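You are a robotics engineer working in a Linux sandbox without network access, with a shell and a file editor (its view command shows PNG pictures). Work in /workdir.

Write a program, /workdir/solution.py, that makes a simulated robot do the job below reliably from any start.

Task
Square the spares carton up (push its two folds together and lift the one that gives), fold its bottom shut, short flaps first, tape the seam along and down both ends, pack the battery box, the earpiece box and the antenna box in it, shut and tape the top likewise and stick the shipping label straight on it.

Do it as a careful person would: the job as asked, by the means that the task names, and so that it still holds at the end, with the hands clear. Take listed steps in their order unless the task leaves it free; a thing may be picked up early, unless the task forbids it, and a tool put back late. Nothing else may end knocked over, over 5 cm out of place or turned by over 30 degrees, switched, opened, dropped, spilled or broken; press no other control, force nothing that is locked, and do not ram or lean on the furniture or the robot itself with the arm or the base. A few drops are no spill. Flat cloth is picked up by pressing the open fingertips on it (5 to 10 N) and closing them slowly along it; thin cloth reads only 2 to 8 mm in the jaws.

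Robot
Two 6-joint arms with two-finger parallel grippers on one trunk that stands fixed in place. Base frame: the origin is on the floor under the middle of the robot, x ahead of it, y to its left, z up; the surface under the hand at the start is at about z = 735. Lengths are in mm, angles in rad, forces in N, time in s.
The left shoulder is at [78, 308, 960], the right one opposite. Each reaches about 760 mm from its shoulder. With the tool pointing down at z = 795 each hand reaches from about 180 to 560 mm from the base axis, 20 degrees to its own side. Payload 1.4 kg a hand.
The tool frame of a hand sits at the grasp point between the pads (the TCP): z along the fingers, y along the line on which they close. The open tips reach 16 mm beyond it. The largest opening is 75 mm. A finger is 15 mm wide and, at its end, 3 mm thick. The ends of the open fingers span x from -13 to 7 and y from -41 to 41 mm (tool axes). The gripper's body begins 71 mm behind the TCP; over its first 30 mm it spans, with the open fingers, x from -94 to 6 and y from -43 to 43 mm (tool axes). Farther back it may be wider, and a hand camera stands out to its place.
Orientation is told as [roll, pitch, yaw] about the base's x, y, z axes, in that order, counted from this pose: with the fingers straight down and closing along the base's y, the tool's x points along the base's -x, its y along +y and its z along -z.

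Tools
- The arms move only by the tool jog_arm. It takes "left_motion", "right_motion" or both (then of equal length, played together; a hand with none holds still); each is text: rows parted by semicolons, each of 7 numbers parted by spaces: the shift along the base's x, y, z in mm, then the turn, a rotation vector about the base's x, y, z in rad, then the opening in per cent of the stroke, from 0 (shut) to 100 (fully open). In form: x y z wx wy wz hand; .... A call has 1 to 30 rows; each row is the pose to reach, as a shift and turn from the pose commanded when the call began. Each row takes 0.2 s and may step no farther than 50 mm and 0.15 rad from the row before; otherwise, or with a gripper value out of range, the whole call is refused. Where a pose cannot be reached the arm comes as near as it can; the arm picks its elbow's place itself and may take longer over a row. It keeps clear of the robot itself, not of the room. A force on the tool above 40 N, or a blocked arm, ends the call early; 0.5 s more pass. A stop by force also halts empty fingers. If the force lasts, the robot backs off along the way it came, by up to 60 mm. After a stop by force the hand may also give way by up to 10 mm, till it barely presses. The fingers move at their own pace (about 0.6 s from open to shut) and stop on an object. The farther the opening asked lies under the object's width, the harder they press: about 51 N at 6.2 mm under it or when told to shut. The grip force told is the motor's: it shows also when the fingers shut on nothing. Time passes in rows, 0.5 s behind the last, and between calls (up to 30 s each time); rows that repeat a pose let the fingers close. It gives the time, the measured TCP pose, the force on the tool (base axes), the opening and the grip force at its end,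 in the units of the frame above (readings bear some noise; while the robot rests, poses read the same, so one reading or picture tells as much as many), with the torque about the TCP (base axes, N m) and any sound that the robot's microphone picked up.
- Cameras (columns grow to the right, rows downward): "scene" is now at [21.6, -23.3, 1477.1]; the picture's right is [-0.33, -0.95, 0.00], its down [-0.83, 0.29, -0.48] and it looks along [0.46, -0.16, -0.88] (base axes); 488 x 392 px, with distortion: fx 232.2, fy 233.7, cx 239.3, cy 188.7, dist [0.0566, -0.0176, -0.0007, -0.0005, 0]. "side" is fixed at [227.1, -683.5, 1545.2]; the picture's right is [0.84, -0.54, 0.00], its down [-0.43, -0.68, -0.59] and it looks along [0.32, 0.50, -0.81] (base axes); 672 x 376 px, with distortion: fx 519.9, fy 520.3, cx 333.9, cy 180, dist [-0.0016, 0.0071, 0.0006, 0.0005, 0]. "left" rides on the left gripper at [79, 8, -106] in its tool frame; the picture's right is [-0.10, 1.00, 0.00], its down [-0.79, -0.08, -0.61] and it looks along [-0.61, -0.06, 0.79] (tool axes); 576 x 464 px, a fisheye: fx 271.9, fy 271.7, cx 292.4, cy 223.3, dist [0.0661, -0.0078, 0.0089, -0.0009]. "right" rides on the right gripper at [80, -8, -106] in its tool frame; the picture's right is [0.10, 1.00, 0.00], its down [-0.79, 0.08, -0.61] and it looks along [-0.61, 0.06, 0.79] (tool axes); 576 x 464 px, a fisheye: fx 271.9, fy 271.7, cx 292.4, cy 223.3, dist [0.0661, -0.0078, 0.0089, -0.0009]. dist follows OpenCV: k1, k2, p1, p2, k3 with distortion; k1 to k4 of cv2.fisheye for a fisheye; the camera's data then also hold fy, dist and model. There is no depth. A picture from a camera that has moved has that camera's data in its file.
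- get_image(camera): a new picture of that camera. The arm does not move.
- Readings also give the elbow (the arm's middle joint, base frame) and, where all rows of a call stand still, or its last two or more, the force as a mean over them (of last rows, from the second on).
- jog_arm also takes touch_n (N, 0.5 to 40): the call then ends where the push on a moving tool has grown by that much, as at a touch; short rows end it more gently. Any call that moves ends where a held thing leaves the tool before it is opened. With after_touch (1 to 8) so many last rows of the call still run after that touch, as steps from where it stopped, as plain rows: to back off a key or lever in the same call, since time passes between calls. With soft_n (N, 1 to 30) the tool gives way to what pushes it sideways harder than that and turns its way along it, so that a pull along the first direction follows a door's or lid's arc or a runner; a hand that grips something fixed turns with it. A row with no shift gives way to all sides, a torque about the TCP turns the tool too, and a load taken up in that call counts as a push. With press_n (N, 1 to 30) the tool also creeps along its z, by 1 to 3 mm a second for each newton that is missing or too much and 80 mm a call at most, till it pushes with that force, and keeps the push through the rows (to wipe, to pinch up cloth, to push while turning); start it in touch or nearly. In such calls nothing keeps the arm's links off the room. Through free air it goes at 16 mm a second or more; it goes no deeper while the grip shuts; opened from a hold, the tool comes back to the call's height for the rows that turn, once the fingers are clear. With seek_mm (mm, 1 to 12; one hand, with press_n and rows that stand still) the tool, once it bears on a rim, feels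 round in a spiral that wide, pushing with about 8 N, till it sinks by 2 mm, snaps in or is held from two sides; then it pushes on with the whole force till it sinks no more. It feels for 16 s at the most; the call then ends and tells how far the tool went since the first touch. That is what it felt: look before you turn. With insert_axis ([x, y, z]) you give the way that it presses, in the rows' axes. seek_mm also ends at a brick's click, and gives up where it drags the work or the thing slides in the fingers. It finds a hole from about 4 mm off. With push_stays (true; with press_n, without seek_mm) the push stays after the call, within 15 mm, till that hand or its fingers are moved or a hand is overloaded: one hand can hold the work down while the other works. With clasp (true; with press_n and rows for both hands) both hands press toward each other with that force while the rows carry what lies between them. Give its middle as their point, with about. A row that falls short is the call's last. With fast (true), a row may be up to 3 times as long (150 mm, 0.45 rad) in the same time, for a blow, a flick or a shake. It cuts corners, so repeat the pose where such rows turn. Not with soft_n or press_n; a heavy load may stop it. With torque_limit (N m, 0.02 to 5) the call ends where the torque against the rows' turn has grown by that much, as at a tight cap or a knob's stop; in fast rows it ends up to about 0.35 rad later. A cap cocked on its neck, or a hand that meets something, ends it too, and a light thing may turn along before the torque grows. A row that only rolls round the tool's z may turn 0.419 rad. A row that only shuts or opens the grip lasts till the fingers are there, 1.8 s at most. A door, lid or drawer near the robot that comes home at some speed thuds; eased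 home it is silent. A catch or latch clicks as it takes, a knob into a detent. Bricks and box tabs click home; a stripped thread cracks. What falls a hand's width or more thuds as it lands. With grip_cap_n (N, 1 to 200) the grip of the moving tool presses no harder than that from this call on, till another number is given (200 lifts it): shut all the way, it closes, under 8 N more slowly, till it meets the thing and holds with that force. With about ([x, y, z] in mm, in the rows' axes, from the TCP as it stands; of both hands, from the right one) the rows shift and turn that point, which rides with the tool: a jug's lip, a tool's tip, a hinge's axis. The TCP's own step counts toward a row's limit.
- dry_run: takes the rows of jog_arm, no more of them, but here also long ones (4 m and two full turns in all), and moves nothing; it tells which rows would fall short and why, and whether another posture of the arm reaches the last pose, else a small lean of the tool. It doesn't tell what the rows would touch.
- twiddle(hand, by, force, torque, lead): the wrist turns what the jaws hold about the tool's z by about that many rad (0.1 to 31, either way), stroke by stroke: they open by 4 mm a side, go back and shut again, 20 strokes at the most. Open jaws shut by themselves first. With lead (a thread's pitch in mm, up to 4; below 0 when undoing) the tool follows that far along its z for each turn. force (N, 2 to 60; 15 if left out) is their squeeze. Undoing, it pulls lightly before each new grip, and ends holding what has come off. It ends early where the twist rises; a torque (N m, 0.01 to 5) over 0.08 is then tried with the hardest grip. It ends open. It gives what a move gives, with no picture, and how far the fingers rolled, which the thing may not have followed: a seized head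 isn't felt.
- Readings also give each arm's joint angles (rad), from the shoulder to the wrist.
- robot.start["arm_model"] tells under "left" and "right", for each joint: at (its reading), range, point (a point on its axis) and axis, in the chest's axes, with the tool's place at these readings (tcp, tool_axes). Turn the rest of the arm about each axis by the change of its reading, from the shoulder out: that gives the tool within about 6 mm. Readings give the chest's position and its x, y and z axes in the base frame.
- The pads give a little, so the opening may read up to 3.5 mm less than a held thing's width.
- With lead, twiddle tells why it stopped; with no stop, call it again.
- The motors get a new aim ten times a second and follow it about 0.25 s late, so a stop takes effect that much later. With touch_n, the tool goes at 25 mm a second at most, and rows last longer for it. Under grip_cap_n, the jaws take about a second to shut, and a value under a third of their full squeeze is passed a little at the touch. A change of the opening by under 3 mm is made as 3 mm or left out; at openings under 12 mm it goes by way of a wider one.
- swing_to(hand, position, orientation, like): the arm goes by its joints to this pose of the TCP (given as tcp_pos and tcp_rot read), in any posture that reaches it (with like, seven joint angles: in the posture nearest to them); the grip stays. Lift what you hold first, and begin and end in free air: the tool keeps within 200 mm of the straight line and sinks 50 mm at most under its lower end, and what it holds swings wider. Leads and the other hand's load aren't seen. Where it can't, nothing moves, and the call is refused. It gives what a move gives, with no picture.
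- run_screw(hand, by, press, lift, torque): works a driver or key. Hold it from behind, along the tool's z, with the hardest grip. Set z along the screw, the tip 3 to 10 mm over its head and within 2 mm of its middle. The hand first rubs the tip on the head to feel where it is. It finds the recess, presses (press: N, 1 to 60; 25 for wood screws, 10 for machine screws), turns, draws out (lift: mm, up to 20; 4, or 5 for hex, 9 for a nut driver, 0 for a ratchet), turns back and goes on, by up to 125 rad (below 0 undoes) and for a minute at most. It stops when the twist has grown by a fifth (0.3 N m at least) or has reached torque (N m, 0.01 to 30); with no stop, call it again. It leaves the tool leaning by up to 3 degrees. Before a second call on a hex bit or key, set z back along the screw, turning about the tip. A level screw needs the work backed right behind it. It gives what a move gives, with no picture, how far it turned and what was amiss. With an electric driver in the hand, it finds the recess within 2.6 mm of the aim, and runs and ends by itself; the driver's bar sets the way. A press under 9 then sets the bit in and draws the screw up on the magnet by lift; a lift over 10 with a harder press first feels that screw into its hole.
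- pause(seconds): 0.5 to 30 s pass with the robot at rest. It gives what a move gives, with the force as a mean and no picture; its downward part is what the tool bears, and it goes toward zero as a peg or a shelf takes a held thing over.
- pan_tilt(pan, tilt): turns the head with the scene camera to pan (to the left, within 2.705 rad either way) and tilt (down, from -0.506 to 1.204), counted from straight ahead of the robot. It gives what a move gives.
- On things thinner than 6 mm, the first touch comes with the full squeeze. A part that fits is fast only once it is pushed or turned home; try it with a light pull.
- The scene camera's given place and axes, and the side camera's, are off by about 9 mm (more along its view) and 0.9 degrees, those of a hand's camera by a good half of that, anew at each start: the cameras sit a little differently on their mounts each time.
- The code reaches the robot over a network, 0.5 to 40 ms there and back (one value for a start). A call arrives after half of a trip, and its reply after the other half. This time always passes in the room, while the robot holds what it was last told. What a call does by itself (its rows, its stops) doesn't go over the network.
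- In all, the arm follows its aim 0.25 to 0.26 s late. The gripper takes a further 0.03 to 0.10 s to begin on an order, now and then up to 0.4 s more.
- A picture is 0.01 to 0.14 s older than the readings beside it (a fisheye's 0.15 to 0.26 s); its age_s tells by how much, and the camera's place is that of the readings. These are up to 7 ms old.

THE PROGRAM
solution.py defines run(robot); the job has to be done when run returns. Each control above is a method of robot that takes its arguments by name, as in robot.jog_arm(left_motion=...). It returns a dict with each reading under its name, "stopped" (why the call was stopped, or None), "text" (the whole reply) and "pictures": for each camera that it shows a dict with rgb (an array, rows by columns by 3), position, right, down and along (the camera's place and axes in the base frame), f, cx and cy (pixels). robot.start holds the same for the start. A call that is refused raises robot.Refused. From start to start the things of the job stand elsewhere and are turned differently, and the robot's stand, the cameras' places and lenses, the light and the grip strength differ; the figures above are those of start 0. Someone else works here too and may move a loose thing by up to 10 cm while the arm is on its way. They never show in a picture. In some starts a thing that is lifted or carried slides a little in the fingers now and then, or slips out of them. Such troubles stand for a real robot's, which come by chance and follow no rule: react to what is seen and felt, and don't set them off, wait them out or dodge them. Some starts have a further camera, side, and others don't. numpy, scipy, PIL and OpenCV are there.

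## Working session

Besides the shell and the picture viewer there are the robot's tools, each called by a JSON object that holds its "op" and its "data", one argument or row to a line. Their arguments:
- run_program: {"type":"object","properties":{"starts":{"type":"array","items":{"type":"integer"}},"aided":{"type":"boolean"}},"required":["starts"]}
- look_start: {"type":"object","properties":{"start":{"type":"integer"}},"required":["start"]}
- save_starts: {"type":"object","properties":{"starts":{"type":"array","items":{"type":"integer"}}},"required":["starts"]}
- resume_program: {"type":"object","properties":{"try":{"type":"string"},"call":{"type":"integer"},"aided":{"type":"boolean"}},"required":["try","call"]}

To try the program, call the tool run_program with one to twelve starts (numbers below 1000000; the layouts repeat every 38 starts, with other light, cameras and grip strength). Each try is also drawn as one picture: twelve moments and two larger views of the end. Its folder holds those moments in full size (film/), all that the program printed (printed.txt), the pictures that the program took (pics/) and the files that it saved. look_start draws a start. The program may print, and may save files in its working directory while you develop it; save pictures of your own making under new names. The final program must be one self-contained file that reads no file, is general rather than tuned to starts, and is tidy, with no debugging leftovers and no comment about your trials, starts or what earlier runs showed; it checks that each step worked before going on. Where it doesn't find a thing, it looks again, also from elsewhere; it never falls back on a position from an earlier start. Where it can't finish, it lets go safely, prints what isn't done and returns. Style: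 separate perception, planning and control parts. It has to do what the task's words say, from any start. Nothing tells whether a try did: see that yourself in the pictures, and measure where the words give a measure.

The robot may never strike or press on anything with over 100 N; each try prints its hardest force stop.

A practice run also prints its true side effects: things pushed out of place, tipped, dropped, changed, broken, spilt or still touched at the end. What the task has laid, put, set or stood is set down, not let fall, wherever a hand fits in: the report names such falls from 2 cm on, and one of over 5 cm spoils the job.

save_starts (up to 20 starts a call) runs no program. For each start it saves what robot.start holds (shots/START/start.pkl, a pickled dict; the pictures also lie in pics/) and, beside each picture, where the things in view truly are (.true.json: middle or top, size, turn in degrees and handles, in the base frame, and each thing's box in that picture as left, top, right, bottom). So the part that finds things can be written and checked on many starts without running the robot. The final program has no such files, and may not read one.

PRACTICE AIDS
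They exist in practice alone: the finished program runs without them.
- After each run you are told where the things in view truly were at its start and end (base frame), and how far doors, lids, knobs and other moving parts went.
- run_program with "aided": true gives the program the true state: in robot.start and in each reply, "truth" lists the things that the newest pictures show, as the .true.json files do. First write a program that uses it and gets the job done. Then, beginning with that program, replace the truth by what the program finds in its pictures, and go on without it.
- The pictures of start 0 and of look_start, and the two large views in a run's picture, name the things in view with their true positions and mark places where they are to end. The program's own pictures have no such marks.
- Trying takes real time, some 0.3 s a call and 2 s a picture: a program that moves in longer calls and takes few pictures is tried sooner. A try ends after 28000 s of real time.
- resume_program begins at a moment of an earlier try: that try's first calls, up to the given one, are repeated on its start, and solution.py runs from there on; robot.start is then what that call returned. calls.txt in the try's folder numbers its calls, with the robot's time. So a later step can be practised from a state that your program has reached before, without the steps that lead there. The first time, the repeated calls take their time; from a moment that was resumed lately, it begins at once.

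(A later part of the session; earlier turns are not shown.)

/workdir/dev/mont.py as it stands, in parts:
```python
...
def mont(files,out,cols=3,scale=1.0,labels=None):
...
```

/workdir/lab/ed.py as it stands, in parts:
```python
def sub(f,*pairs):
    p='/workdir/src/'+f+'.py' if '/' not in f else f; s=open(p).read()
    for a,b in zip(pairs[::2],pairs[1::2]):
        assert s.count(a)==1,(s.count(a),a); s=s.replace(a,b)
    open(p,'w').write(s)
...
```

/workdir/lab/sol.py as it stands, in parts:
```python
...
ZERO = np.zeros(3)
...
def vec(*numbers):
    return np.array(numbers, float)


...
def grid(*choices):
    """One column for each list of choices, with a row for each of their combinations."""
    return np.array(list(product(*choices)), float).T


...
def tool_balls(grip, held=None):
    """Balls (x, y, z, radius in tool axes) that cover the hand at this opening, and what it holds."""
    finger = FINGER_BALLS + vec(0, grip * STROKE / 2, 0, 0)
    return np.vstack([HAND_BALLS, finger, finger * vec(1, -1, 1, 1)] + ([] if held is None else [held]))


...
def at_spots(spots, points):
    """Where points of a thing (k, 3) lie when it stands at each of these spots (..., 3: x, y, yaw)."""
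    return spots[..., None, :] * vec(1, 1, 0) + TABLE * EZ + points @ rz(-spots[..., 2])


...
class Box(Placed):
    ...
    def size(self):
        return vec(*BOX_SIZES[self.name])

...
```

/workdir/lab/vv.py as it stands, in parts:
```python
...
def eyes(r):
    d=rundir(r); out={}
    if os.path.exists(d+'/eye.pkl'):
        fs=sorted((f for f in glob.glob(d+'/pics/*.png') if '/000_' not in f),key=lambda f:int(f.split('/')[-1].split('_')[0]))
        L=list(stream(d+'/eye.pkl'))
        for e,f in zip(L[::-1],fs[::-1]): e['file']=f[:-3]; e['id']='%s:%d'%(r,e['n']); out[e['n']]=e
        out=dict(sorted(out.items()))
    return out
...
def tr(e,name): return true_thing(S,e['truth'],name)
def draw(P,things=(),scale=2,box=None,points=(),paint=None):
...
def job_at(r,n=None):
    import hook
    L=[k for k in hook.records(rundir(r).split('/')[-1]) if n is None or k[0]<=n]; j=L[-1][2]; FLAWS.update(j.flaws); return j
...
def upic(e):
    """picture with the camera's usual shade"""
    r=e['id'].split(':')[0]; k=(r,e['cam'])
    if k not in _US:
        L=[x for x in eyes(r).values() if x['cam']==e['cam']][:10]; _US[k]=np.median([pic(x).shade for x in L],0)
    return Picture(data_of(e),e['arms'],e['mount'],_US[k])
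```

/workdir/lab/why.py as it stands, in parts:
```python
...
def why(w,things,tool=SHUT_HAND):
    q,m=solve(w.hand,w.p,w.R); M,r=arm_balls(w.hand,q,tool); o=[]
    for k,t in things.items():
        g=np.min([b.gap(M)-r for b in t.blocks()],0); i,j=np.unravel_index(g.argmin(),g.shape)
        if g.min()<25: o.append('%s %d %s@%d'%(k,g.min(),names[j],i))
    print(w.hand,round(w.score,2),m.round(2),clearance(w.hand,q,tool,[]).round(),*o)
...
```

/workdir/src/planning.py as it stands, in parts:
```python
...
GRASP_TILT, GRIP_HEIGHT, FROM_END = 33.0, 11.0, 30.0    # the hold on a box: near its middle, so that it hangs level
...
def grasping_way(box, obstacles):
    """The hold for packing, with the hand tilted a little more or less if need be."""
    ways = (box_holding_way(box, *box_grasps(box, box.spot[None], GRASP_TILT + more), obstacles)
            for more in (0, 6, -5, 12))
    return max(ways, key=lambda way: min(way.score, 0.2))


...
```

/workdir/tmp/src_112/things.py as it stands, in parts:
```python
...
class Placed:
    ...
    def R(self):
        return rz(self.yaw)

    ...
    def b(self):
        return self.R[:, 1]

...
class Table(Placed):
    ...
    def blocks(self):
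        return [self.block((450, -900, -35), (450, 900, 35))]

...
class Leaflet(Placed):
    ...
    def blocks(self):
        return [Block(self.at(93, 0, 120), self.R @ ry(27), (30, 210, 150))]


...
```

```bash
cd /workdir && export OMP_NUM_THREADS=1 PYTHONPATH=$PYTHONPATH:lab:tmp && grep "aim \[\|TAPED\|!!\|ROLLER" runs/115_start134/log.txt | cut -c1-130 | sed -E 's/ +/ /g' | head -32; cat > tmp/t.py <<'EOF'
from vv import *
from why import why
E=eyes('113/135')
e=E[378]; print({k:v for k,v in e['things'].items() if k in('feeder','antenna box')}, tr(e,'feeder'), e['truth'].get('label feeder'))
mont([draw(upic(E[n]),[t for k,t in E[n]['things'].items() if k in('feeder','antenna box')],1) for n in (378,389)],'/tmp/v.png',2,1,['378','389'])
j=job_at('113/135',369); b=e['things']['antenna box']; T=dict(e['things']); T.pop(b.name)
w=grasping_way(b,[x for t in T.values() for x in t.blocks()]); why(w,T,tool_balls(80)); print(w.p,w.R[1])
EOF
python3 tmp/t.py; sed -n '/^def box_grasps/,/^def laying_aims/p' src/planning.py; grep -n "class Feeder" -A16 src/things.py
```

```text
 ROLLER read [93.9 -1. 48.4] seen [93.9 5. 48.5] true [94.5 8.3 47.9] [12.7 4. -0.3]
 aim [161.5 -54. 14. ] read [163. -3. -56.] F [-0. -0. 1.] true [167. 2. -71.] [13. 2. 1.] 
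 aim [152.5 -54. 14. ] read [153. -2. -53.] F [-0. -0. 0.] true [158. 4. -68.] [13. 3. -0.] 
 aim [136.5 -52. 14. -6.5] read [119. 1. -54.] F [-5. -1. -0.] true [136. -6. -67.] [11. 3. -3.] 
 aim [136.5 -52. 14. -6.5] read [122. -5. -52.] F [-5. 1. -1.] true [137. -10. -65.] [12. 2. -0.] 
 aim [136.5 -52. 14. -6.5] read [125. -5. -52.] F [-5. 1. -1.] true [138. -2. -65.] [12. 2. -0.] 
 aim [136.5 -30. 15. -6.5] read [121. 1. -37.] F [-5. -1. 1.] true [136. -5. -51.] [12. 2. -1.] 
 aim [136.5 -30. 15. -6.5] read [125. -3. -25.] F [-4. 1. -1.] true [137. 1. -38.] [13. 2. 1.] rip
 aim [136.5 -12. 15. -6.5] read [126. -2. -9.] F [-4. 1. -1.] true [137. 3. -23.] [13. 2. 1.] rip
 aim [111. 17. 26. 0. 3.] read [125. -3. 18.] F [-2. -0. -2.] true [135. 5. 6.] [27. 2. -0.] 
 aim [103. 24. 26. 0. 3.] read [94. 1. 28.] F [ 0. 0. -3.] true [101. 9. 17.] [25. 2. 2.] rip
 aim [99. 17. 26. 0. 7.] read [90. -2. 15.] F [ 0. 0. -7.] true [98. 7. 17.] [25. 2. 1.] 
 aim [90. 17. 29.5 -0.5 7.5] read [85. -2. 14.] F [-0. 0. -7.] true [96. 7. 18.] [28. 2. 2.] rip
 aim [50. 17. 35. -0.5 7.5] read [47. -5. 11.] F [-1. 0. -7.] true [57. 5. 17.] [34. 1. 1.] rip
 aim [10. 17. 36.9 -0.5 7.5] read [ 5. -3. 10.] F [-0. 0. -7.] true [15. 7. 17.] [35. 0. 3.] rip
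 aim [-35. 17. 39. -0.5 7.5] read [-39. -3. 9.] F [-1. -0. -6.] true [-29. 7. 18.] [38. -0. 2.] rip
 aim [-80. 17. 41.1 -0.5 7.5] read [-85. -3. 8.] F [-1. -0. -6.] true [-74. 8. 18.] [41. -0. 2.] rip
 aim [-112. 17. 42. 0. 6.5] read [-112. -5. 8.] F [-1. -1. -4.] true [-104. 8. 18.] [43. -1. 3.] ri
 aim [-128. 17. 42. 0. 6.5] read [-129. -4. 7.] F [-1. -1. -4.] true [-123. 8. 17.] [43. -1. 3.] 
 aim [-140. 17. 42. 0. 6.5] read [-158. -25. -29.] F [ 0. -0. -0.] true [-153. -14. -22.] [39. -7. 4.] 
 aim [-142.5 -18. 43. ] read [-144. 6. -16.] F [ 1. 1. -1.] true [-140. 18. -8.] [44. 1. 3.] 
 aim [-139.5 -18. 43. ] read [-140. 1. -18.] F [ 0. 0. -1.] true [-138. 14. -9.] [44. 1. 4.] 
 aim [-136.5 -20. 43. 6.5 1.5] read [-134. -5. -20.] F [ 7. 1. -2.] true [-137. 10. -13.] [44. 1. 4.] ri
 aim [-136.5 -34. 44. 6.5 1. ] read [-135. -6. -35.] F [ 8. 1. -2.] true [-136. 8. -28.] [44. 1. 3.] 
 aim [-136.5 -52. 44. 6.5 1. ] read [-135. -5. -52.] F [ 8. 1. -2.] true [-136. 9. -46.] [44. 1. 3.] ri
 aim [-136.5 -52. 41. 6.5 1. ] read [-135. -3. -52.] F [ 7. 0. -2.] true [-138. 10. -47.] [41. 1. 4.] sn
 aim [-161.5 -48. 35. ] read [-160. 1. -48.] F [-1. -1. 1.] true [-158. 12. -41.] [36. 2. 2.] 
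 aim [-171.5 50. 35. ] read [-170. -1. 51.] F [-1. -2. 1.] true [-167. 10. 57.] [36. 2. 3.] 
 TAPED (-115.5, 0, 4) 1.0
 TAPED (-123.5, 0, -6) 1.0
 TAPED (123.5, 0, -6) 1.0
{'feeder': Feeder(x=630.3725139079158, y=75.11701518955181, yaw=4.424394911793248), 'antenna box': Box(x=527.8151223525689, y=88.13401514667862, yaw=167.3899151645409, name='antenna box', floor=735.0)} Feeder(x=626.0, y=75.0, yaw=4.0) {'name': 'label feeder', 'centre': [652.0, 77.0, 772.0], 'size': [120.0, 118.0, 75.0], 'yaw': -86.0, 'tilt': 0, 'foot_top_z': [735.0, 810.0]}
left 0.23 [1.1 1.2] [190. 189.] table 10 fi@1 feeder 6 fi@1 carton 16 h200@1
[[547.3  83.8 828.4]
 [547.3  83.8 758.4]] [[-0.8  0.2  0.6]
 [ 0.2  1.  -0.1]
 [-0.6  0.  -0.8]]
def box_grasps(box, spots, tilt=GRASP_TILT):
    """For each spot of the box, two ways round: the poses over it and on it, as (2 n, 2, 3) and (2 n, 2, 3, 3)."""
    spots = (spots[:, None] + vec((0, 0, 0), (0, 0, 180))).reshape(-1, 3)
    tips = at_spots(spots, grid([box.size[0] / 2 - FROM_END], [0], GRIP_HEIGHT + vec(70, 0)).T)
    R = np.repeat(attitude(tilt, spots[:, 2])[:, None], 2, 1)
    return tips - TIP * R[..., 2], R


def grasping_way(box, obstacles):
    """The hold for packing, with the hand tilted a little more or less if need be."""
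    ways = (box_holding_way(box, *box_grasps(box, box.spot[None], GRASP_TILT + more), obstacles)
            for more in (0, 6, -5, 12))
    return max(ways, key=lambda way: min(way.score, 0.2))


def laying_aims(box, way):
114:class Feeder(Placed):
115-    """The label feeder, placed by the middle of the label that it offers at its end toward -a."""
116-
117-    def blocks(self):
118-        return [self.block((26, 0, 37.5), (59, 60, 37.5)), self.block((-45, 0, 75), (12, LABEL_WIDE / 2, 2))]
119-
120-    def faces(self):
121-        """Its body, without the label's free end."""
122-        return self.blocks()[0].faces()
123-
124-
125-@dataclass(frozen=True)
126-class Label(Placed):
127-    z: float = FEEDER_TOP
128-
129-    def faces(self):
130-        corner = vec(-LABEL_LONG / 2, -LABEL_WIDE / 2, self.z - TABLE)
```

View /tmp/v.png

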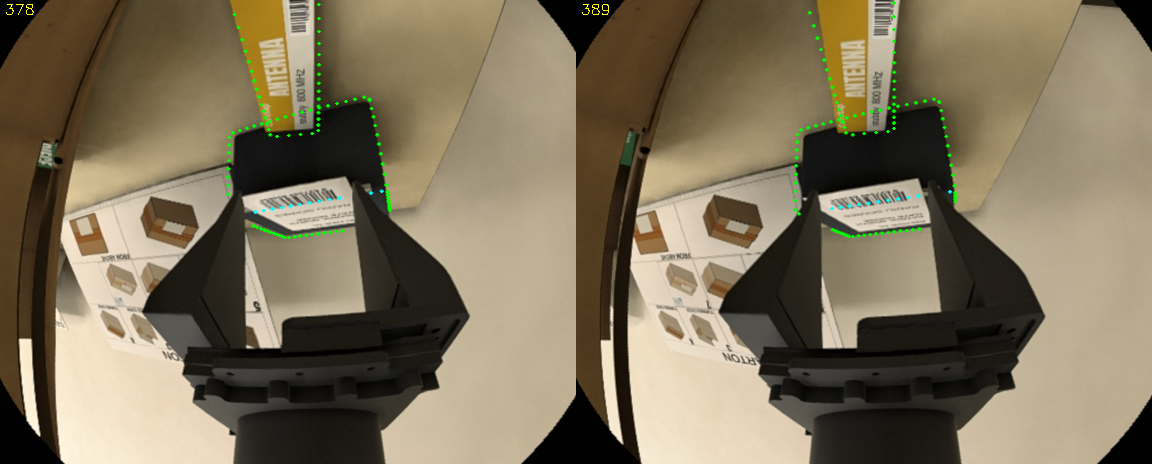

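```bash
cd /workdir && export OMP_NUM_THREADS=1 PYTHONPATH=$PYTHONPATH:lab:tmp && grep -n "def at_spots" -A6 src/*.py; sed -n '/^def laying_aims/,/^def packing_aim/p' src/planning.py; cat > tmp/e.py <<'EOF'
from ed import *
sub('planning',"""    tips = at_spots(spots, grid([box.size[0] / 2 - FROM_END], [0], GRIP_HEIGHT + vec(70, 0)).T)
""","""    tips = at_spots(spots, vec(box.size[0] / 2 - FROM_END, 0, GRIP_HEIGHT) + vec((-22, 0, 70), ZERO))
""")
EOF
python3 tmp/e.py; python3 lab/build.py dev; python3 tmp/t.py | tail -6
```

```text
src/things.py:21:def at_spots(spots, points):
src/things.py-22-    """Where points of a thing (k, 3) lie when it stands at each of these spots (..., 3: x, y, yaw)."""
src/things.py-23-    return spots[..., None, :] * vec(1, 1, 0) + TABLE * EZ + points @ rz(-spots[..., 2])
src/things.py-24-
src/things.py-25-
src/things.py-26-@dataclass(frozen=True)
src/things.py-27-class Placed:
def laying_aims(box, way):
    """Lays a box back where it was taken, in an arc about its near end, so that it lies flat even if it hung."""
    onward = unit(way.R[1][:, 2] * vec(1, 1, 0))
    return [Aim(way.p[1] + (box.size[0] - FROM_END + 10) * ((cos(angle) - 1) * onward + sin(angle) * EZ), way.R[1])
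            for angle in range(75, -1, -15)]


def packing_aim(carton, along, across, z, grip=None, push=None):
3050 lines; 0 long
unused globals: []
{'feeder': Feeder(x=630.3725139079158, y=75.11701518955181, yaw=4.424394911793248), 'antenna box': Box(x=527.8151223525689, y=88.13401514667862, yaw=167.3899151645409, name='antenna box', floor=735.0)} Feeder(x=626.0, y=75.0, yaw=4.0) {'name': 'label feeder', 'centre': [652.0, 77.0, 772.0], 'size': [120.0, 118.0, 75.0], 'yaw': -86.0, 'tilt': 0, 'foot_top_z': [735.0, 810.0]}
left 0.23 [1.3 1.2] [188. 189.] table 10 fi@1 feeder 6 fi@1 carton 9 fi@0
[[525.8  88.6 828.4]
 [547.3  83.8 758.4]] [[-0.8  0.2  0.6]
 [ 0.2  1.  -0.1]
 [-0.6  0.  -0.8]]
```

{"op": "run_program", "data": {
  "starts": [1038,146,149,150,152,153,154,155,156,157,158,160],
  "aided": true
}}

```text
start 1038: the program ran to its end; ended at 1204 s after 588 calls; force stops 0; side effects: none; picture: runs/116_start1038/film.png
truly, at the start (base frame, mm): spares carton middle [461.0, -180.0, 737.0], turned -105.0 degrees; battery box middle [496.0, 35.0, 749.0], turned 48.0 degrees; spares carton inside top [418.0, -168.0, 823.0], turned -105.0 degrees; earpiece box middle [590.0, 124.0, 751.0], turned 93.0 degrees; antenna box middle [365.0, 77.0, 748.0], turned 159.0 degrees; shipping label middle [603.0, 3.0, 810.0], turned -95.0 degrees; spares carton front bottom flap middle [370.0, -156.0, 737.0], turned to 0.0 degrees (shut 90.0, open 0.0); spares carton left bottom flap middle [383.0, -123.0, 744.0], turned to 0.0 degrees (shut 90.0, open 0.0); spares carton back bottom flap middle [327.0, -320.0, 747.0], turned to 0.0 degrees (shut 90.0, open 0.0); spares carton left wall middle [470.0, -146.0, 744.0], turned to 2.0 degrees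 (shut 90.0, open 0.0); spares carton back wall middle [418.0, -344.0, 747.0], turned to 178.0 degrees (shut 90.0, open 0.0); spares carton right bottom flap middle [322.0, -355.0, 740.0], turned to -0.0 degrees (shut 90.0, open 0.0); spares carton right wall middle [409.0, -378.0, 740.0], turned to 2.0 degrees (shut 90.0, open 0.0); spares carton front top flap middle [552.0, -203.0, 737.0], turned to 0.0 degrees (shut 90.0, open 0.0); spares carton left top flap middle [557.0, -168.0, 744.0], turned to 0.0 degrees (shut 90.0, open 0.0); spares carton back top flap middle [509.0, -368.0, 747.0], turned to 0.0 degrees (shut 90.0, open 0.0)
truly, at the end (base frame, mm): spares carton middle [521.0, -120.0, 787.0], turned -43.0 degrees; battery box middle [432.0, -236.0, 755.0], turned 137.0 degrees; spares carton inside top [461.0, -183.0, 743.0], turned -43.0 degrees; earpiece box middle [511.0, -152.0, 757.0], turned 143.0 degrees; antenna box middle [461.0, -190.0, 755.0], turned 139.0 degrees; shipping label middle [497.0, -155.0, 840.0], turned -134.0 degrees; red tape gun middle [445.0, -610.0, 764.0], turned 7.0 degrees; spares carton back wall middle [406.0, -250.0, 787.0], turned to 92.0 degrees (shut 90.0, open 0.0); spares carton back top flap middle [435.0, -219.0, 838.0], turned to 90.2 degrees (shut 90.0, open 0.0); spares carton right top flap middle [520.0, -240.0, 833.0], turned to 91.6 degrees (shut 90.0, open 0.0); spares carton right wall middle [552.0, -268.0, 787.0], turned to 88.0 degrees (shut 90.0, open 0.0); spares carton back bottom flap middle [435.0, -219.0, 737.0], turned to 90.0 degrees (shut 90.0, open 0.0)
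truly, parts that move: spares carton front bottom flap turns from 90 (shut) to 0 (open) degrees: 0 at the start, -0.4 to 90.3 on the way, 90 at the end; spares carton left bottom flap turns from 90 (shut) to 0 (open) degrees: 0 at the start, -0.9 to 147.2 on the way, 89.7 at the end; spares carton back bottom flap turns from 90 (shut) to 0 (open) degrees: 0 at the start, -9.5 to 90.3 on the way, 90 at the end; spares carton left wall turns from 90 (shut) to 0 (open) degrees: 2 at the start, 2 to 135 on the way, 88 at the end; spares carton back wall turns from 90 (shut) to 0 (open) degrees: 178 at the start, 45 to 178 on the way, 92 at the end; spares carton right bottom flap turns from 90 (shut) to 0 (open) degrees: -0 at the start, -0 to 151.3 on the way, 89.7 at the end; spares carton right wall turns from 90 (shut) to 0 (open) degrees: 2 at the start, 2 to 135 on the way, 88 at the end; spares carton front top flap turns from 90 (shut) to 0 (open) degrees: 0 at the start, -1.4 to 90.3 on the way, 90.3 at the end
#96 Trouble: the antenna box is not between the fingers.

start 146: the program ran to its end; ended at 1037 s after 538 calls; force stops 0; side effects: none; picture: runs/116_start146/film.png
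truly, at the start (base frame, mm): spares carton middle [455.0, -82.0, 737.0], turned -75.0 degrees; battery box middle [412.0, 124.0, 749.0], turned -50.0 degrees; spares carton inside top [411.0, -93.0, 823.0], turned -75.0 degrees; earpiece box middle [558.0, 122.0, 751.0], turned 125.0 degrees; antenna box middle [470.0, 231.0, 748.0], turned 18.0 degrees; shipping label middle [674.0, 204.0, 810.0], turned -104.0 degrees; spares carton left bottom flap middle [359.0, -71.0, 744.0], turned to 0.0 degrees (shut 90.0, open 0.0); spares carton front bottom flap middle [364.0, -106.0, 737.0], turned to 0.0 degrees (shut 90.0, open 0.0); spares carton back bottom flap middle [406.0, -270.0, 747.0], turned to 0.0 degrees (shut 90.0, open 0.0); spares carton left wall middle [446.0, -48.0, 744.0], turned to 2.0 degrees (shut 90.0, open 0.0); spares carton right bottom flap middle [419.0, -303.0, 740.0], turned to -0.0 degrees (shut 90.0, open 0.0); spares carton back wall middle [497.0, -246.0, 747.0], turned to 178.0 degrees (shut 90.0, open 0.0); spares carton right wall middle [506.0, -281.0, 740.0], turned to 2.0 degrees (shut 90.0, open 0.0); spares carton left top flap middle [533.0, -25.0, 744.0], turned to 0.0 degrees (shut 90.0, open 0.0); spares carton front top flap middle [545.0, -58.0, 737.0], turned to 0.0 degrees (shut 90.0, open 0.0); spares carton back top flap middle [588.0, -223.0, 747.0], turned to 0.0 degrees (shut 90.0, open 0.0)
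truly, at the end (base frame, mm): spares carton middle [541.0, -97.0, 787.0], turned -44.0 degrees; battery box middle [444.0, -203.0, 755.0], turned -46.0 degrees; spares carton inside top [481.0, -159.0, 743.0], turned -44.0 degrees; earpiece box middle [534.0, -127.0, 757.0], turned 136.0 degrees; antenna box middle [477.0, -161.0, 755.0], turned -41.0 degrees; shipping label middle [508.0, -127.0, 840.0], turned -134.0 degrees; spares carton back wall middle [416.0, -218.0, 787.0], turned to 88.2 degrees (shut 90.0, open 0.0); red tape gun middle [600.0, -481.0, 764.0], turned 11.0 degrees; spares carton back top flap middle [446.0, -187.0, 838.0], turned to 90.2 degrees (shut 90.0, open 0.0); spares carton right top flap middle [536.0, -211.0, 834.0], turned to 90.0 degrees (shut 90.0, open 0.0)
truly, parts that move: spares carton left bottom flap turns from 90 (shut) to 0 (open) degrees: 0 at the start, 0 to 148.5 on the way, 89.7 at the end; spares carton front bottom flap turns from 90 (shut) to 0 (open) degrees: 0 at the start, -0.8 to 90.3 on the way, 90 at the end; spares carton back bottom flap turns from 90 (shut) to 0 (open) degrees: 0 at the start, -9.9 to 90.3 on the way, 90 at the end; spares carton left wall turns from 90 (shut) to 0 (open) degrees: 2 at the start, 2 to 135 on the way, 91.8 at the end; spares carton right bottom flap turns from 90 (shut) to 0 (open) degrees: -0 at the start, -0 to 146.8 on the way, 89.7 at the end; spares carton back wall turns from 90 (shut) to 0 (open) degrees: 178 at the start, 45 to 178 on the way, 88.2 at the end; spares carton right wall turns from 90 (shut) to 0 (open) degrees: 2 at the start, 2 to 135 on the way, 91.8 at the end; spares carton left top flap turns from 90 (shut) to 0 (open) degrees: 0 at the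 start, 0 to 147.6 on the way, 90 at the end

start 149: the program ran to its end; ended at 1113 s after 543 calls; force stops 0; side effects: none; picture: runs/116_start149/film.png
truly, at the start (base frame, mm): spares carton middle [360.0, -89.0, 737.0], turned -82.0 degrees; battery box middle [339.0, 114.0, 749.0], turned 107.0 degrees; spares carton inside top [316.0, -95.0, 823.0], turned -82.0 degrees; earpiece box middle [393.0, 228.0, 751.0], turned 94.0 degrees; antenna box middle [500.0, 185.0, 748.0], turned 65.0 degrees; shipping label middle [641.0, 160.0, 810.0], turned -106.0 degrees; spares carton back wall middle [384.0, -257.0, 747.0], turned to 178.0 degrees (shut 90.0, open 0.0); spares carton left wall middle [355.0, -54.0, 744.0], turned to 2.0 degrees (shut 90.0, open 0.0); spares carton back bottom flap middle [291.0, -270.0, 747.0], turned to 0.0 degrees (shut 90.0, open 0.0); spares carton front bottom flap middle [267.0, -102.0, 737.0], turned to 0.0 degrees (shut 90.0, open 0.0); spares carton back top flap middle [477.0, -244.0, 747.0], turned to 0.0 degrees (shut 90.0, open 0.0); spares carton front top flap middle [453.0, -76.0, 737.0], turned to 0.0 degrees (shut 90.0, open 0.0); spares carton right wall middle [389.0, -292.0, 740.0], turned to 2.0 degrees (shut 90.0, open 0.0); spares carton left bottom flap middle [266.0, -67.0, 744.0], turned to 0.0 degrees (shut 90.0, open 0.0); spares carton left top flap middle [444.0, -42.0, 744.0], turned to 0.0 degrees (shut 90.0, open 0.0); spares carton right bottom flap middle [300.0, -305.0, 740.0], turned to -0.0 degrees (shut 90.0, open 0.0)
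truly, at the end (base frame, mm): spares carton middle [545.0, -100.0, 787.0], turned -44.0 degrees; battery box middle [449.0, -206.0, 755.0], turned 133.0 degrees; spares carton inside top [485.0, -163.0, 743.0], turned -44.0 degrees; earpiece box middle [537.0, -130.0, 757.0], turned 136.0 degrees; antenna box middle [483.0, -164.0, 755.0], turned -42.0 degrees; shipping label middle [511.0, -126.0, 840.0], turned -134.0 degrees; red tape gun middle [441.0, -505.0, 764.0], turned 10.0 degrees; spares carton back wall middle [420.0, -221.0, 787.0], turned to 87.9 degrees (shut 90.0, open 0.0); spares carton back top flap middle [450.0, -190.0, 838.0], turned to 90.2 degrees (shut 90.0, open 0.0); spares carton right top flap middle [541.0, -214.0, 834.0], turned to 90.0 degrees (shut 90.0, open 0.0)
truly, parts that move: spares carton back wall turns from 90 (shut) to 0 (open) degrees: 178 at the start, 45 to 178 on the way, 87.9 at the end; spares carton left wall turns from 90 (shut) to 0 (open) degrees: 2 at the start, 2 to 135 on the way, 92.1 at the end; spares carton back bottom flap turns from 90 (shut) to 0 (open) degrees: 0 at the start, -10.2 to 90.3 on the way, 90 at the end; spares carton front bottom flap turns from 90 (shut) to 0 (open) degrees: 0 at the start, -0.3 to 90.3 on the way, 90 at the end; spares carton back top flap turns from 90 (shut) to 0 (open) degrees: 0 at the start, -2 to 90.3 on the way, 90.2 at the end; spares carton front top flap turns from 90 (shut) to 0 (open) degrees: 0 at the start, -4.1 to 90.3 on the way, 90.3 at the end; spares carton right wall turns from 90 (shut) to 0 (open) degrees: 2 at the start, 2 to 135 on the way, 92.1 at the end; spares carton left bottom flap turns from 90 (shut) to 0 (open) degrees: 0 at the start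, -0.3 to 150.7 on the way, 89.7 at the end

start 150: the program ran to its end; ended at 1093 s after 548 calls; force stops 0; side effects: none; picture: runs/116_start150/film.png
truly, at the start (base frame, mm): spares carton middle [421.0, -185.0, 737.0], turned -78.0 degrees; battery box middle [314.0, 139.0, 749.0], turned -75.0 degrees; spares carton inside top [378.0, -194.0, 823.0], turned -78.0 degrees; earpiece box middle [420.0, 17.0, 751.0], turned -120.0 degrees; antenna box middle [461.0, 172.0, 748.0], turned 36.0 degrees; shipping label middle [598.0, 159.0, 810.0], turned -95.0 degrees; spares carton left bottom flap middle [326.0, -170.0, 744.0], turned to 0.0 degrees (shut 90.0, open 0.0); spares carton front bottom flap middle [330.0, -205.0, 737.0], turned to 0.0 degrees (shut 90.0, open 0.0); spares carton left wall middle [414.0, -151.0, 744.0], turned to 2.0 degrees (shut 90.0, open 0.0); spares carton left top flap middle [502.0, -132.0, 744.0], turned to 0.0 degrees (shut 90.0, open 0.0); spares carton back bottom flap middle [365.0, -371.0, 747.0], turned to 0.0 degrees (shut 90.0, open 0.0); spares carton front top flap middle [513.0, -165.0, 737.0], turned to 0.0 degrees (shut 90.0, open 0.0); spares carton back wall middle [457.0, -351.0, 747.0], turned to 178.0 degrees (shut 90.0, open 0.0); spares carton back top flap middle [549.0, -332.0, 747.0], turned to 0.0 degrees (shut 90.0, open 0.0); leaflet middle [716.0, -157.0, 868.0], turned -84.0 degrees
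truly, at the end (base frame, mm): spares carton middle [511.0, -133.0, 787.0], turned -44.0 degrees; battery box middle [415.0, -242.0, 755.0], turned -44.0 degrees; spares carton inside top [451.0, -196.0, 743.0], turned -44.0 degrees; earpiece box middle [498.0, -159.0, 757.0], turned -42.0 degrees; antenna box middle [448.0, -196.0, 755.0], turned -43.0 degrees; shipping label middle [480.0, -162.0, 840.0], turned -134.0 degrees; red tape gun middle [488.0, -537.0, 764.0], turned -1.0 degrees; spares carton back wall middle [387.0, -254.0, 787.0], turned to 87.9 degrees (shut 90.0, open 0.0); spares carton back top flap middle [417.0, -223.0, 838.0], turned to 90.2 degrees (shut 90.0, open 0.0); spares carton right top flap middle [507.0, -247.0, 834.0], turned to 90.0 degrees (shut 90.0, open 0.0); spares carton right wall middle [537.0, -278.0, 787.0], turned to 92.1 degrees (shut 90.0, open 0.0); spares carton back bottom flap middle [417.0, -223.0, 737.0], turned to 90.0 degrees (shut 90.0, open 0.0); label feeder middle [624.0, 157.0, 772.0], turned -95.0 degrees; spares carton left top flap middle [391.0, -141.0, 833.0], turned to 91.0 degrees (shut 90.0, open 0.0); spares carton right bottom flap middle [507.0, -247.0, 740.0], turned to 89.7 degrees (shut 90.0, open 0.0); spares carton front top flap middle [481.0, -164.0, 838.0], turned to 90.3 degrees (shut 90.0, open 0.0)
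truly, parts that move: spares carton left bottom flap turns from 90 (shut) to 0 (open) degrees: 0 at the start, 0 to 147.9 on the way, 89.7 at the end; spares carton front bottom flap turns from 90 (shut) to 0 (open) degrees: 0 at the start, -0.2 to 90.3 on the way, 90 at the end; spares carton left wall turns from 90 (shut) to 0 (open) degrees: 2 at the start, 2 to 135 on the way, 92.1 at the end; spares carton left top flap turns from 90 (shut) to 0 (open) degrees: 0 at the start, -0.1 to 149.5 on the way, 91 at the end; spares carton back bottom flap turns from 90 (shut) to 0 (open) degrees: 0 at the start, -9.7 to 90.3 on the way, 90 at the end; spares carton front top flap turns from 90 (shut) to 0 (open) degrees: 0 at the start, -2.5 to 90.3 on the way, 90.3 at the end; spares carton back wall turns from 90 (shut) to 0 (open) degrees: 178 at the start, 45 to 178 on the way, 87.9 at the end; spares carton back top flap turns from 90 (shut) to 0 (open) degrees: 0 at the start, -3.4 to 90.3 on the way, 90.2 at the end

start 152: the program ran to its end; ended at 1075 s after 554 calls; force stops 0; side effects: none; picture: runs/116_start152/film.png
truly, at the start (base frame, mm): spares carton middle [500.0, -195.0, 737.0], turned -90.0 degrees; battery box middle [464.0, -25.0, 749.0], turned 2.0 degrees; spares carton inside top [455.0, -195.0, 823.0], turned -90.0 degrees; earpiece box middle [484.0, 137.0, 751.0], turned 156.0 degrees; antenna box middle [388.0, 114.0, 748.0], turned -113.0 degrees; shipping label middle [650.0, 50.0, 810.0], turned -90.0 degrees; spares carton front bottom flap middle [406.0, -195.0, 737.0], turned to 0.0 degrees (shut 90.0, open 0.0); spares carton left bottom flap middle [410.0, -160.0, 744.0], turned to 0.0 degrees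 (shut 90.0, open 0.0); spares carton back bottom flap middle [406.0, -365.0, 747.0], turned to 0.0 degrees (shut 90.0, open 0.0); spares carton left wall middle [500.0, -160.0, 744.0], turned to 2.0 degrees (shut 90.0, open 0.0); spares carton back wall middle [500.0, -365.0, 747.0], turned to 178.0 degrees (shut 90.0, open 0.0); spares carton left top flap middle [590.0, -160.0, 744.0], turned to 0.0 degrees (shut 90.0, open 0.0); spares carton front top flap middle [594.0, -195.0, 737.0], turned to 0.0 degrees (shut 90.0, open 0.0); spares carton back top flap middle [594.0, -365.0, 747.0], turned to 0.0 degrees (shut 90.0, open 0.0)
truly, at the end (base frame, mm): spares carton middle [540.0, -138.0, 787.0], turned -46.0 degrees; battery box middle [449.0, -252.0, 755.0], turned -46.0 degrees; spares carton inside top [478.0, -198.0, 743.0], turned -46.0 degrees; earpiece box middle [531.0, -172.0, 757.0], turned 141.0 degrees; antenna box middle [474.0, -201.0, 755.0], turned -43.0 degrees; shipping label middle [514.0, -169.0, 840.0], turned -138.0 degrees; red tape gun middle [514.0, -619.0, 764.0], turned 10.0 degrees; spares carton back wall middle [421.0, -264.0, 787.0], turned to 92.3 degrees (shut 90.0, open 0.0); spares carton back top flap middle [452.0, -233.0, 838.0], turned to 90.2 degrees (shut 90.0, open 0.0); spares carton right top flap middle [535.0, -258.0, 834.0], turned to 89.9 degrees (shut 90.0, open 0.0); spares carton right wall middle [566.0, -288.0, 787.0], turned to 87.7 degrees (shut 90.0, open 0.0); spares carton back bottom flap middle [452.0, -233.0, 737.0], turned to 90.0 degrees (shut 90.0, open 0.0)
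truly, parts that move: spares carton front bottom flap turns from 90 (shut) to 0 (open) degrees: 0 at the start, -0.6 to 90.3 on the way, 90 at the end; spares carton left bottom flap turns from 90 (shut) to 0 (open) degrees: 0 at the start, -0.6 to 150.7 on the way, 89.7 at the end; spares carton back bottom flap turns from 90 (shut) to 0 (open) degrees: 0 at the start, -11 to 90.3 on the way, 90 at the end; spares carton left wall turns from 90 (shut) to 0 (open) degrees: 2 at the start, 2 to 135 on the way, 87.7 at the end; spares carton back wall turns from 90 (shut) to 0 (open) degrees: 178 at the start, 45 to 178 on the way, 92.3 at the end; spares carton left top flap turns from 90 (shut) to 0 (open) degrees: 0 at the start, 0 to 148 on the way, 89.9 at the end; spares carton front top flap turns from 90 (shut) to 0 (open) degrees: 0 at the start, -1 to 90.3 on the way, 89.8 at the end; spares carton back top flap turns from 90 (shut) to 0 (open) degrees: 0 at the start, -1.9 to 90.3 on the way, 90.2 at the end
#322 Trouble: the battery box is not between the fingers.

start 153: the program ran to its end; ended at 1185 s after 595 calls; force stops 0; side effects: none; picture: runs/116_start153/film.png
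truly, at the start (base frame, mm): spares carton middle [523.0, -138.0, 737.0], turned -118.0 degrees; battery box middle [393.0, 47.0, 749.0], turned 164.0 degrees; spares carton inside top [483.0, -117.0, 823.0], turned -118.0 degrees; earpiece box middle [531.0, 100.0, 751.0], turned 120.0 degrees; antenna box middle [410.0, 171.0, 748.0], turned 145.0 degrees; shipping label middle [673.0, 113.0, 810.0], turned -71.0 degrees; spares carton back bottom flap middle [360.0, -244.0, 747.0], turned to 0.0 degrees (shut 90.0, open 0.0); spares carton front bottom flap middle [440.0, -94.0, 737.0], turned to 0.0 degrees (shut 90.0, open 0.0); spares carton right bottom flap middle [347.0, -277.0, 740.0], turned to -0.0 degrees (shut 90.0, open 0.0); spares carton left bottom flap middle [460.0, -65.0, 744.0], turned to 0.0 degrees (shut 90.0, open 0.0); spares carton back wall middle [443.0, -288.0, 747.0], turned to 178.0 degrees (shut 90.0, open 0.0); spares carton right wall middle [426.0, -319.0, 740.0], turned to 2.0 degrees (shut 90.0, open 0.0); spares carton left wall middle [539.0, -107.0, 744.0], turned to 2.0 degrees (shut 90.0, open 0.0); spares carton back top flap middle [525.0, -332.0, 747.0], turned to 0.0 degrees (shut 90.0, open 0.0); spares carton right top flap middle [505.0, -361.0, 740.0], turned to -0.0 degrees (shut 90.0, open 0.0); spares carton front top flap middle [605.0, -182.0, 737.0], turned to 0.0 degrees (shut 90.0, open 0.0)
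truly, at the end (base frame, mm): spares carton middle [546.0, -103.0, 787.0], turned -43.0 degrees; battery box middle [451.0, -211.0, 755.0], turned 134.0 degrees; spares carton inside top [487.0, -167.0, 743.0], turned -43.0 degrees; earpiece box middle [532.0, -128.0, 756.0], turned 140.0 degrees; antenna box middle [482.0, -165.0, 755.0], turned 137.0 degrees; shipping label middle [515.0, -131.0, 840.0], turned -134.0 degrees; red tape gun middle [525.0, -519.0, 764.0], turned 3.0 degrees; spares carton back wall middle [423.0, -226.0, 787.0], turned to 88.1 degrees (shut 90.0, open 0.0); spares carton back top flap middle [453.0, -195.0, 838.0], turned to 90.2 degrees (shut 90.0, open 0.0); spares carton right top flap middle [543.0, -217.0, 834.0], turned to 90.3 degrees (shut 90.0, open 0.0)
truly, parts that move: spares carton back bottom flap turns from 90 (shut) to 0 (open) degrees: 0 at the start, -10.1 to 90.3 on the way, 90 at the end; spares carton front bottom flap turns from 90 (shut) to 0 (open) degrees: 0 at the start, -0.3 to 90.3 on the way, 90 at the end; spares carton right bottom flap turns from 90 (shut) to 0 (open) degrees: -0 at the start, -0 to 149.5 on the way, 89.7 at the end; spares carton left bottom flap turns from 90 (shut) to 0 (open) degrees: 0 at the start, -1.5 to 149.4 on the way, 89.7 at the end; spares carton back wall turns from 90 (shut) to 0 (open) degrees: 178 at the start, 45 to 178 on the way, 88.1 at the end; spares carton right wall turns from 90 (shut) to 0 (open) degrees: 2 at the start, 2 to 135 on the way, 91.9 at the end; spares carton left wall turns from 90 (shut) to 0 (open) degrees: 2 at the start, 2 to 135 on the way, 91.9 at the end; spares carton back top flap turns from 90 (shut) to 0 (open) degrees: 0 at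 the start, -2.3 to 90.3 on the way, 90.2 at the end
#96 Trouble: the earpiece box is not between the fingers.

start 154: the program ran to its end; ended at 1258 s after 616 calls; force stops 0; side effects: none; picture: runs/116_start154/film.png
truly, at the start (base frame, mm): spares carton middle [469.0, -236.0, 737.0], turned -99.0 degrees; battery box middle [399.0, -10.0, 749.0], turned -22.0 degrees; spares carton inside top [425.0, -229.0, 823.0], turned -99.0 degrees; earpiece box middle [375.0, 135.0, 751.0], turned -84.0 degrees; antenna box middle [530.0, -31.0, 748.0], turned -146.0 degrees; shipping label middle [665.0, 59.0, 810.0], turned -88.0 degrees; spares carton front bottom flap middle [377.0, -221.0, 737.0], turned to 0.0 degrees (shut 90.0, open 0.0); spares carton left bottom flap middle [386.0, -187.0, 744.0], turned to 0.0 degrees (shut 90.0, open 0.0); spares carton back bottom flap middle [350.0, -389.0, 747.0], turned to 0.0 degrees (shut 90.0, open 0.0); spares carton right bottom flap middle [348.0, -424.0, 740.0], turned to -0.0 degrees (shut 90.0, open 0.0); spares carton left wall middle [475.0, -201.0, 744.0], turned to 2.0 degrees (shut 90.0, open 0.0); spares carton back wall middle [442.0, -403.0, 747.0], turned to 178.0 degrees (shut 90.0, open 0.0); spares carton right wall middle [437.0, -438.0, 740.0], turned to 2.0 degrees (shut 90.0, open 0.0); spares carton front top flap middle [562.0, -251.0, 737.0], turned to 0.0 degrees (shut 90.0, open 0.0); spares carton left top flap middle [564.0, -215.0, 744.0], turned to 0.0 degrees (shut 90.0, open 0.0); spares carton back top flap middle [535.0, -418.0, 747.0], turned to 0.0 degrees (shut 90.0, open 0.0)
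truly, at the end (base frame, mm): spares carton middle [532.0, -127.0, 787.0], turned -42.0 degrees; battery box middle [444.0, -242.0, 755.0], turned -42.0 degrees; spares carton inside top [474.0, -191.0, 743.0], turned -42.0 degrees; earpiece box middle [522.0, -158.0, 757.0], turned -36.0 degrees; antenna box middle [477.0, -201.0, 755.0], turned 139.0 degrees; shipping label middle [510.0, -164.0, 840.0], turned -133.0 degrees; spares carton back wall middle [418.0, -258.0, 787.0], turned to 91.5 degrees (shut 90.0, open 0.0); spares carton back top flap middle [447.0, -226.0, 838.0], turned to 90.2 degrees (shut 90.0, open 0.0); red tape gun middle [593.0, -597.0, 764.0], turned 18.0 degrees; spares carton right top flap middle [533.0, -246.0, 834.0], turned to 90.0 degrees (shut 90.0, open 0.0); spares carton right wall middle [565.0, -274.0, 787.0], turned to 88.5 degrees (shut 90.0, open 0.0); spares carton back bottom flap middle [447.0, -226.0, 737.0], turned to 90.0 degrees (shut 90.0, open 0.0)
truly, parts that move: spares carton front bottom flap turns from 90 (shut) to 0 (open) degrees: 0 at the start, -0.5 to 90.3 on the way, 90 at the end; spares carton left bottom flap turns from 90 (shut) to 0 (open) degrees: 0 at the start, -1.5 to 144.2 on the way, 89.7 at the end; spares carton back bottom flap turns from 90 (shut) to 0 (open) degrees: 0 at the start, -11.6 to 90.3 on the way, 90 at the end; spares carton right bottom flap turns from 90 (shut) to 0 (open) degrees: -0 at the start, -0 to 147.8 on the way, 89.7 at the end; spares carton left wall turns from 90 (shut) to 0 (open) degrees: 2 at the start, 2 to 135 on the way, 88.5 at the end; spares carton back wall turns from 90 (shut) to 0 (open) degrees: 178 at the start, 45 to 178 on the way, 91.5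 at the end; spares carton right wall turns from 90 (shut) to 0 (open) degrees: 2 at the start, 2 to 135 on the way, 88.5 at the end; spares carton front top flap turns from 90 (shut) to 0 (open) degrees: 0 at the start, -12.1 to 90.3 on the way, 90.3 at the end
#358 Trouble: the battery box is not between the fingers.

start 155: the program ran to its end; ended at 1125 s after 581 calls; force stops 0; side effects: none; picture: runs/116_start155/film.png
truly, at the start (base frame, mm): spares carton middle [537.0, -184.0, 737.0], turned -95.0 degrees; battery box middle [631.0, -2.0, 749.0], turned 3.0 degrees; spares carton inside top [493.0, -181.0, 823.0], turned -95.0 degrees; earpiece box middle [653.0, 159.0, 751.0], turned -179.0 degrees; antenna box middle [502.0, 132.0, 748.0], turned 165.0 degrees; shipping label middle [776.0, 74.0, 810.0], turned -72.0 degrees; spares carton left bottom flap middle [450.0, -142.0, 744.0], turned to 0.0 degrees (shut 90.0, open 0.0); spares carton front bottom flap middle [443.0, -177.0, 737.0], turned to 0.0 degrees (shut 90.0, open 0.0); spares carton left wall middle [540.0, -149.0, 744.0], turned to 2.0 degrees (shut 90.0, open 0.0); spares carton back bottom flap middle [429.0, -346.0, 747.0], turned to 0.0 degrees (shut 90.0, open 0.0); spares carton back wall middle [523.0, -354.0, 747.0], turned to 178.0 degrees (shut 90.0, open 0.0); spares carton left top flap middle [630.0, -157.0, 744.0], turned to 0.0 degrees (shut 90.0, open 0.0); spares carton front top flap middle [631.0, -192.0, 737.0], turned to 0.0 degrees (shut 90.0, open 0.0)
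truly, at the end (base frame, mm): spares carton middle [558.0, -124.0, 787.0], turned -41.0 degrees; battery box middle [473.0, -241.0, 755.0], turned -44.0 degrees; spares carton inside top [501.0, -189.0, 743.0], turned -41.0 degrees; earpiece box middle [551.0, -157.0, 757.0], turned 143.0 degrees; antenna box middle [500.0, -193.0, 755.0], turned 141.0 degrees; shipping label middle [537.0, -164.0, 840.0], turned -132.0 degrees; spares carton back wall middle [446.0, -257.0, 787.0], turned to 91.1 degrees (shut 90.0, open 0.0); spares carton back top flap middle [475.0, -224.0, 838.0], turned to 90.2 degrees (shut 90.0, open 0.0); spares carton right top flap middle [561.0, -242.0, 834.0], turned to 90.0 degrees (shut 90.0, open 0.0); red tape gun middle [634.0, -611.0, 764.0], turned 10.0 degrees; spares carton back bottom flap middle [475.0, -224.0, 737.0], turned to 90.0 degrees (shut 90.0, open 0.0)
truly, parts that move: spares carton left bottom flap turns from 90 (shut) to 0 (open) degrees: 0 at the start, -0.1 to 145 on the way, 89.7 at the end; spares carton front bottom flap turns from 90 (shut) to 0 (open) degrees: 0 at the start, -0.6 to 90.3 on the way, 90 at the end; spares carton left wall turns from 90 (shut) to 0 (open) degrees: 2 at the start, 2 to 135 on the way, 88.9 at the end; spares carton back bottom flap turns from 90 (shut) to 0 (open) degrees: 0 at the start, -11.2 to 90.3 on the way, 90 at the end; spares carton back wall turns from 90 (shut) to 0 (open) degrees: 178 at the start, 45 to 178 on the way, 91.1 at the end; spares carton left top flap turns from 90 (shut) to 0 (open) degrees: 0 at the start, 0 to 148.1 on the way, 90 at the end; spares carton front top flap turns from 90 (shut) to 0 (open) degrees: 0 at the start, -1.9 to 90.3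 on the way, 90.3 at the end; spares carton back top flap turns from 90 (shut) to 0 (open) degrees: 0 at the start, -3.3 to 90.3 on the way, 90.2 at the end

start 156: the program ran to its end; ended at 1089 s after 553 calls; force stops 0; side effects: none; picture: runs/116_start156/film.png
truly, at the start (base frame, mm): spares carton middle [378.0, -79.0, 737.0], turned -73.0 degrees; battery box middle [313.0, 308.0, 749.0], turned -88.0 degrees; spares carton inside top [336.0, -92.0, 823.0], turned -73.0 degrees; earpiece box middle [397.0, 179.0, 751.0], turned 120.0 degrees; antenna box middle [423.0, 290.0, 748.0], turned -28.0 degrees; shipping label middle [558.0, 172.0, 810.0], turned -64.0 degrees; spares carton left bottom flap middle [282.0, -72.0, 744.0], turned to 0.0 degrees (shut 90.0, open 0.0); spares carton front bottom flap middle [289.0, -107.0, 737.0], turned to 0.0 degrees (shut 90.0, open 0.0); spares carton left wall middle [368.0, -45.0, 744.0], turned to 2.0 degrees (shut 90.0, open 0.0); spares carton back bottom flap middle [339.0, -269.0, 747.0], turned to 0.0 degrees (shut 90.0, open 0.0); spares carton back wall middle [428.0, -241.0, 747.0], turned to 178.0 degrees (shut 90.0, open 0.0); spares carton left top flap middle [454.0, -19.0, 744.0], turned to 0.0 degrees (shut 90.0, open 0.0); spares carton front top flap middle [468.0, -51.0, 737.0], turned to 0.0 degrees (shut 90.0, open 0.0); spares carton right bottom flap middle [353.0, -301.0, 740.0], turned to -0.0 degrees (shut 90.0, open 0.0); spares carton right wall middle [439.0, -275.0, 740.0], turned to 2.0 degrees (shut 90.0, open 0.0); spares carton back top flap middle [518.0, -214.0, 747.0], turned to 0.0 degrees (shut 90.0, open 0.0)
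truly, at the end (base frame, mm): spares carton middle [542.0, -104.0, 787.0], turned -46.0 degrees; battery box middle [442.0, -206.0, 755.0], turned 131.0 degrees; spares carton inside top [479.0, -163.0, 743.0], turned -46.0 degrees; earpiece box middle [532.0, -132.0, 757.0], turned 134.0 degrees; antenna box middle [473.0, -162.0, 755.0], turned -44.0 degrees; shipping label middle [512.0, -135.0, 840.0], turned -137.0 degrees; red tape gun middle [470.0, -426.0, 764.0], turned 16.0 degrees; label feeder middle [581.0, 184.0, 772.0], turned -64.0 degrees; spares carton back wall middle [413.0, -220.0, 787.0], turned to 88.5 degrees (shut 90.0, open 0.0); spares carton back top flap middle [444.0, -190.0, 838.0], turned to 90.2 degrees (shut 90.0, open 0.0); spares carton right top flap middle [533.0, -218.0, 833.0], turned to 91.0 degrees (shut 90.0, open 0.0); spares carton right wall middle [562.0, -250.0, 787.0], turned to 91.5 degrees (shut 90.0, open 0.0)
truly, parts that move: spares carton left bottom flap turns from 90 (shut) to 0 (open) degrees: 0 at the start, -0.9 to 148.9 on the way, 89.7 at the end; spares carton front bottom flap turns from 90 (shut) to 0 (open) degrees: 0 at the start, -0.3 to 90.3 on the way, 90 at the end; spares carton left wall turns from 90 (shut) to 0 (open) degrees: 2 at the start, 2 to 135 on the way, 91.5 at the end; spares carton back bottom flap turns from 90 (shut) to 0 (open) degrees: 0 at the start, -11.2 to 90.3 on the way, 90 at the end; spares carton back wall turns from 90 (shut) to 0 (open) degrees: 178 at the start, 45 to 178 on the way, 88.5 at the end; spares carton left top flap turns from 90 (shut) to 0 (open) degrees: 0 at the start, 0 to 149.7 on the way, 90.7 at the end; spares carton front top flap turns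 from 90 (shut) to 0 (open) degrees: 0 at the start, -2.9 to 90.3 on the way, 90.3 at the end; spares carton right bottom flap turns from 90 (shut) to 0 (open) degrees: -0 at the start, -0 to 148.1 on the way, 89.7 at the end

start 157: the program ran to its end; ended at 1074 s after 546 calls; force stops 0; side effects: none; picture: runs/116_start157/film.png
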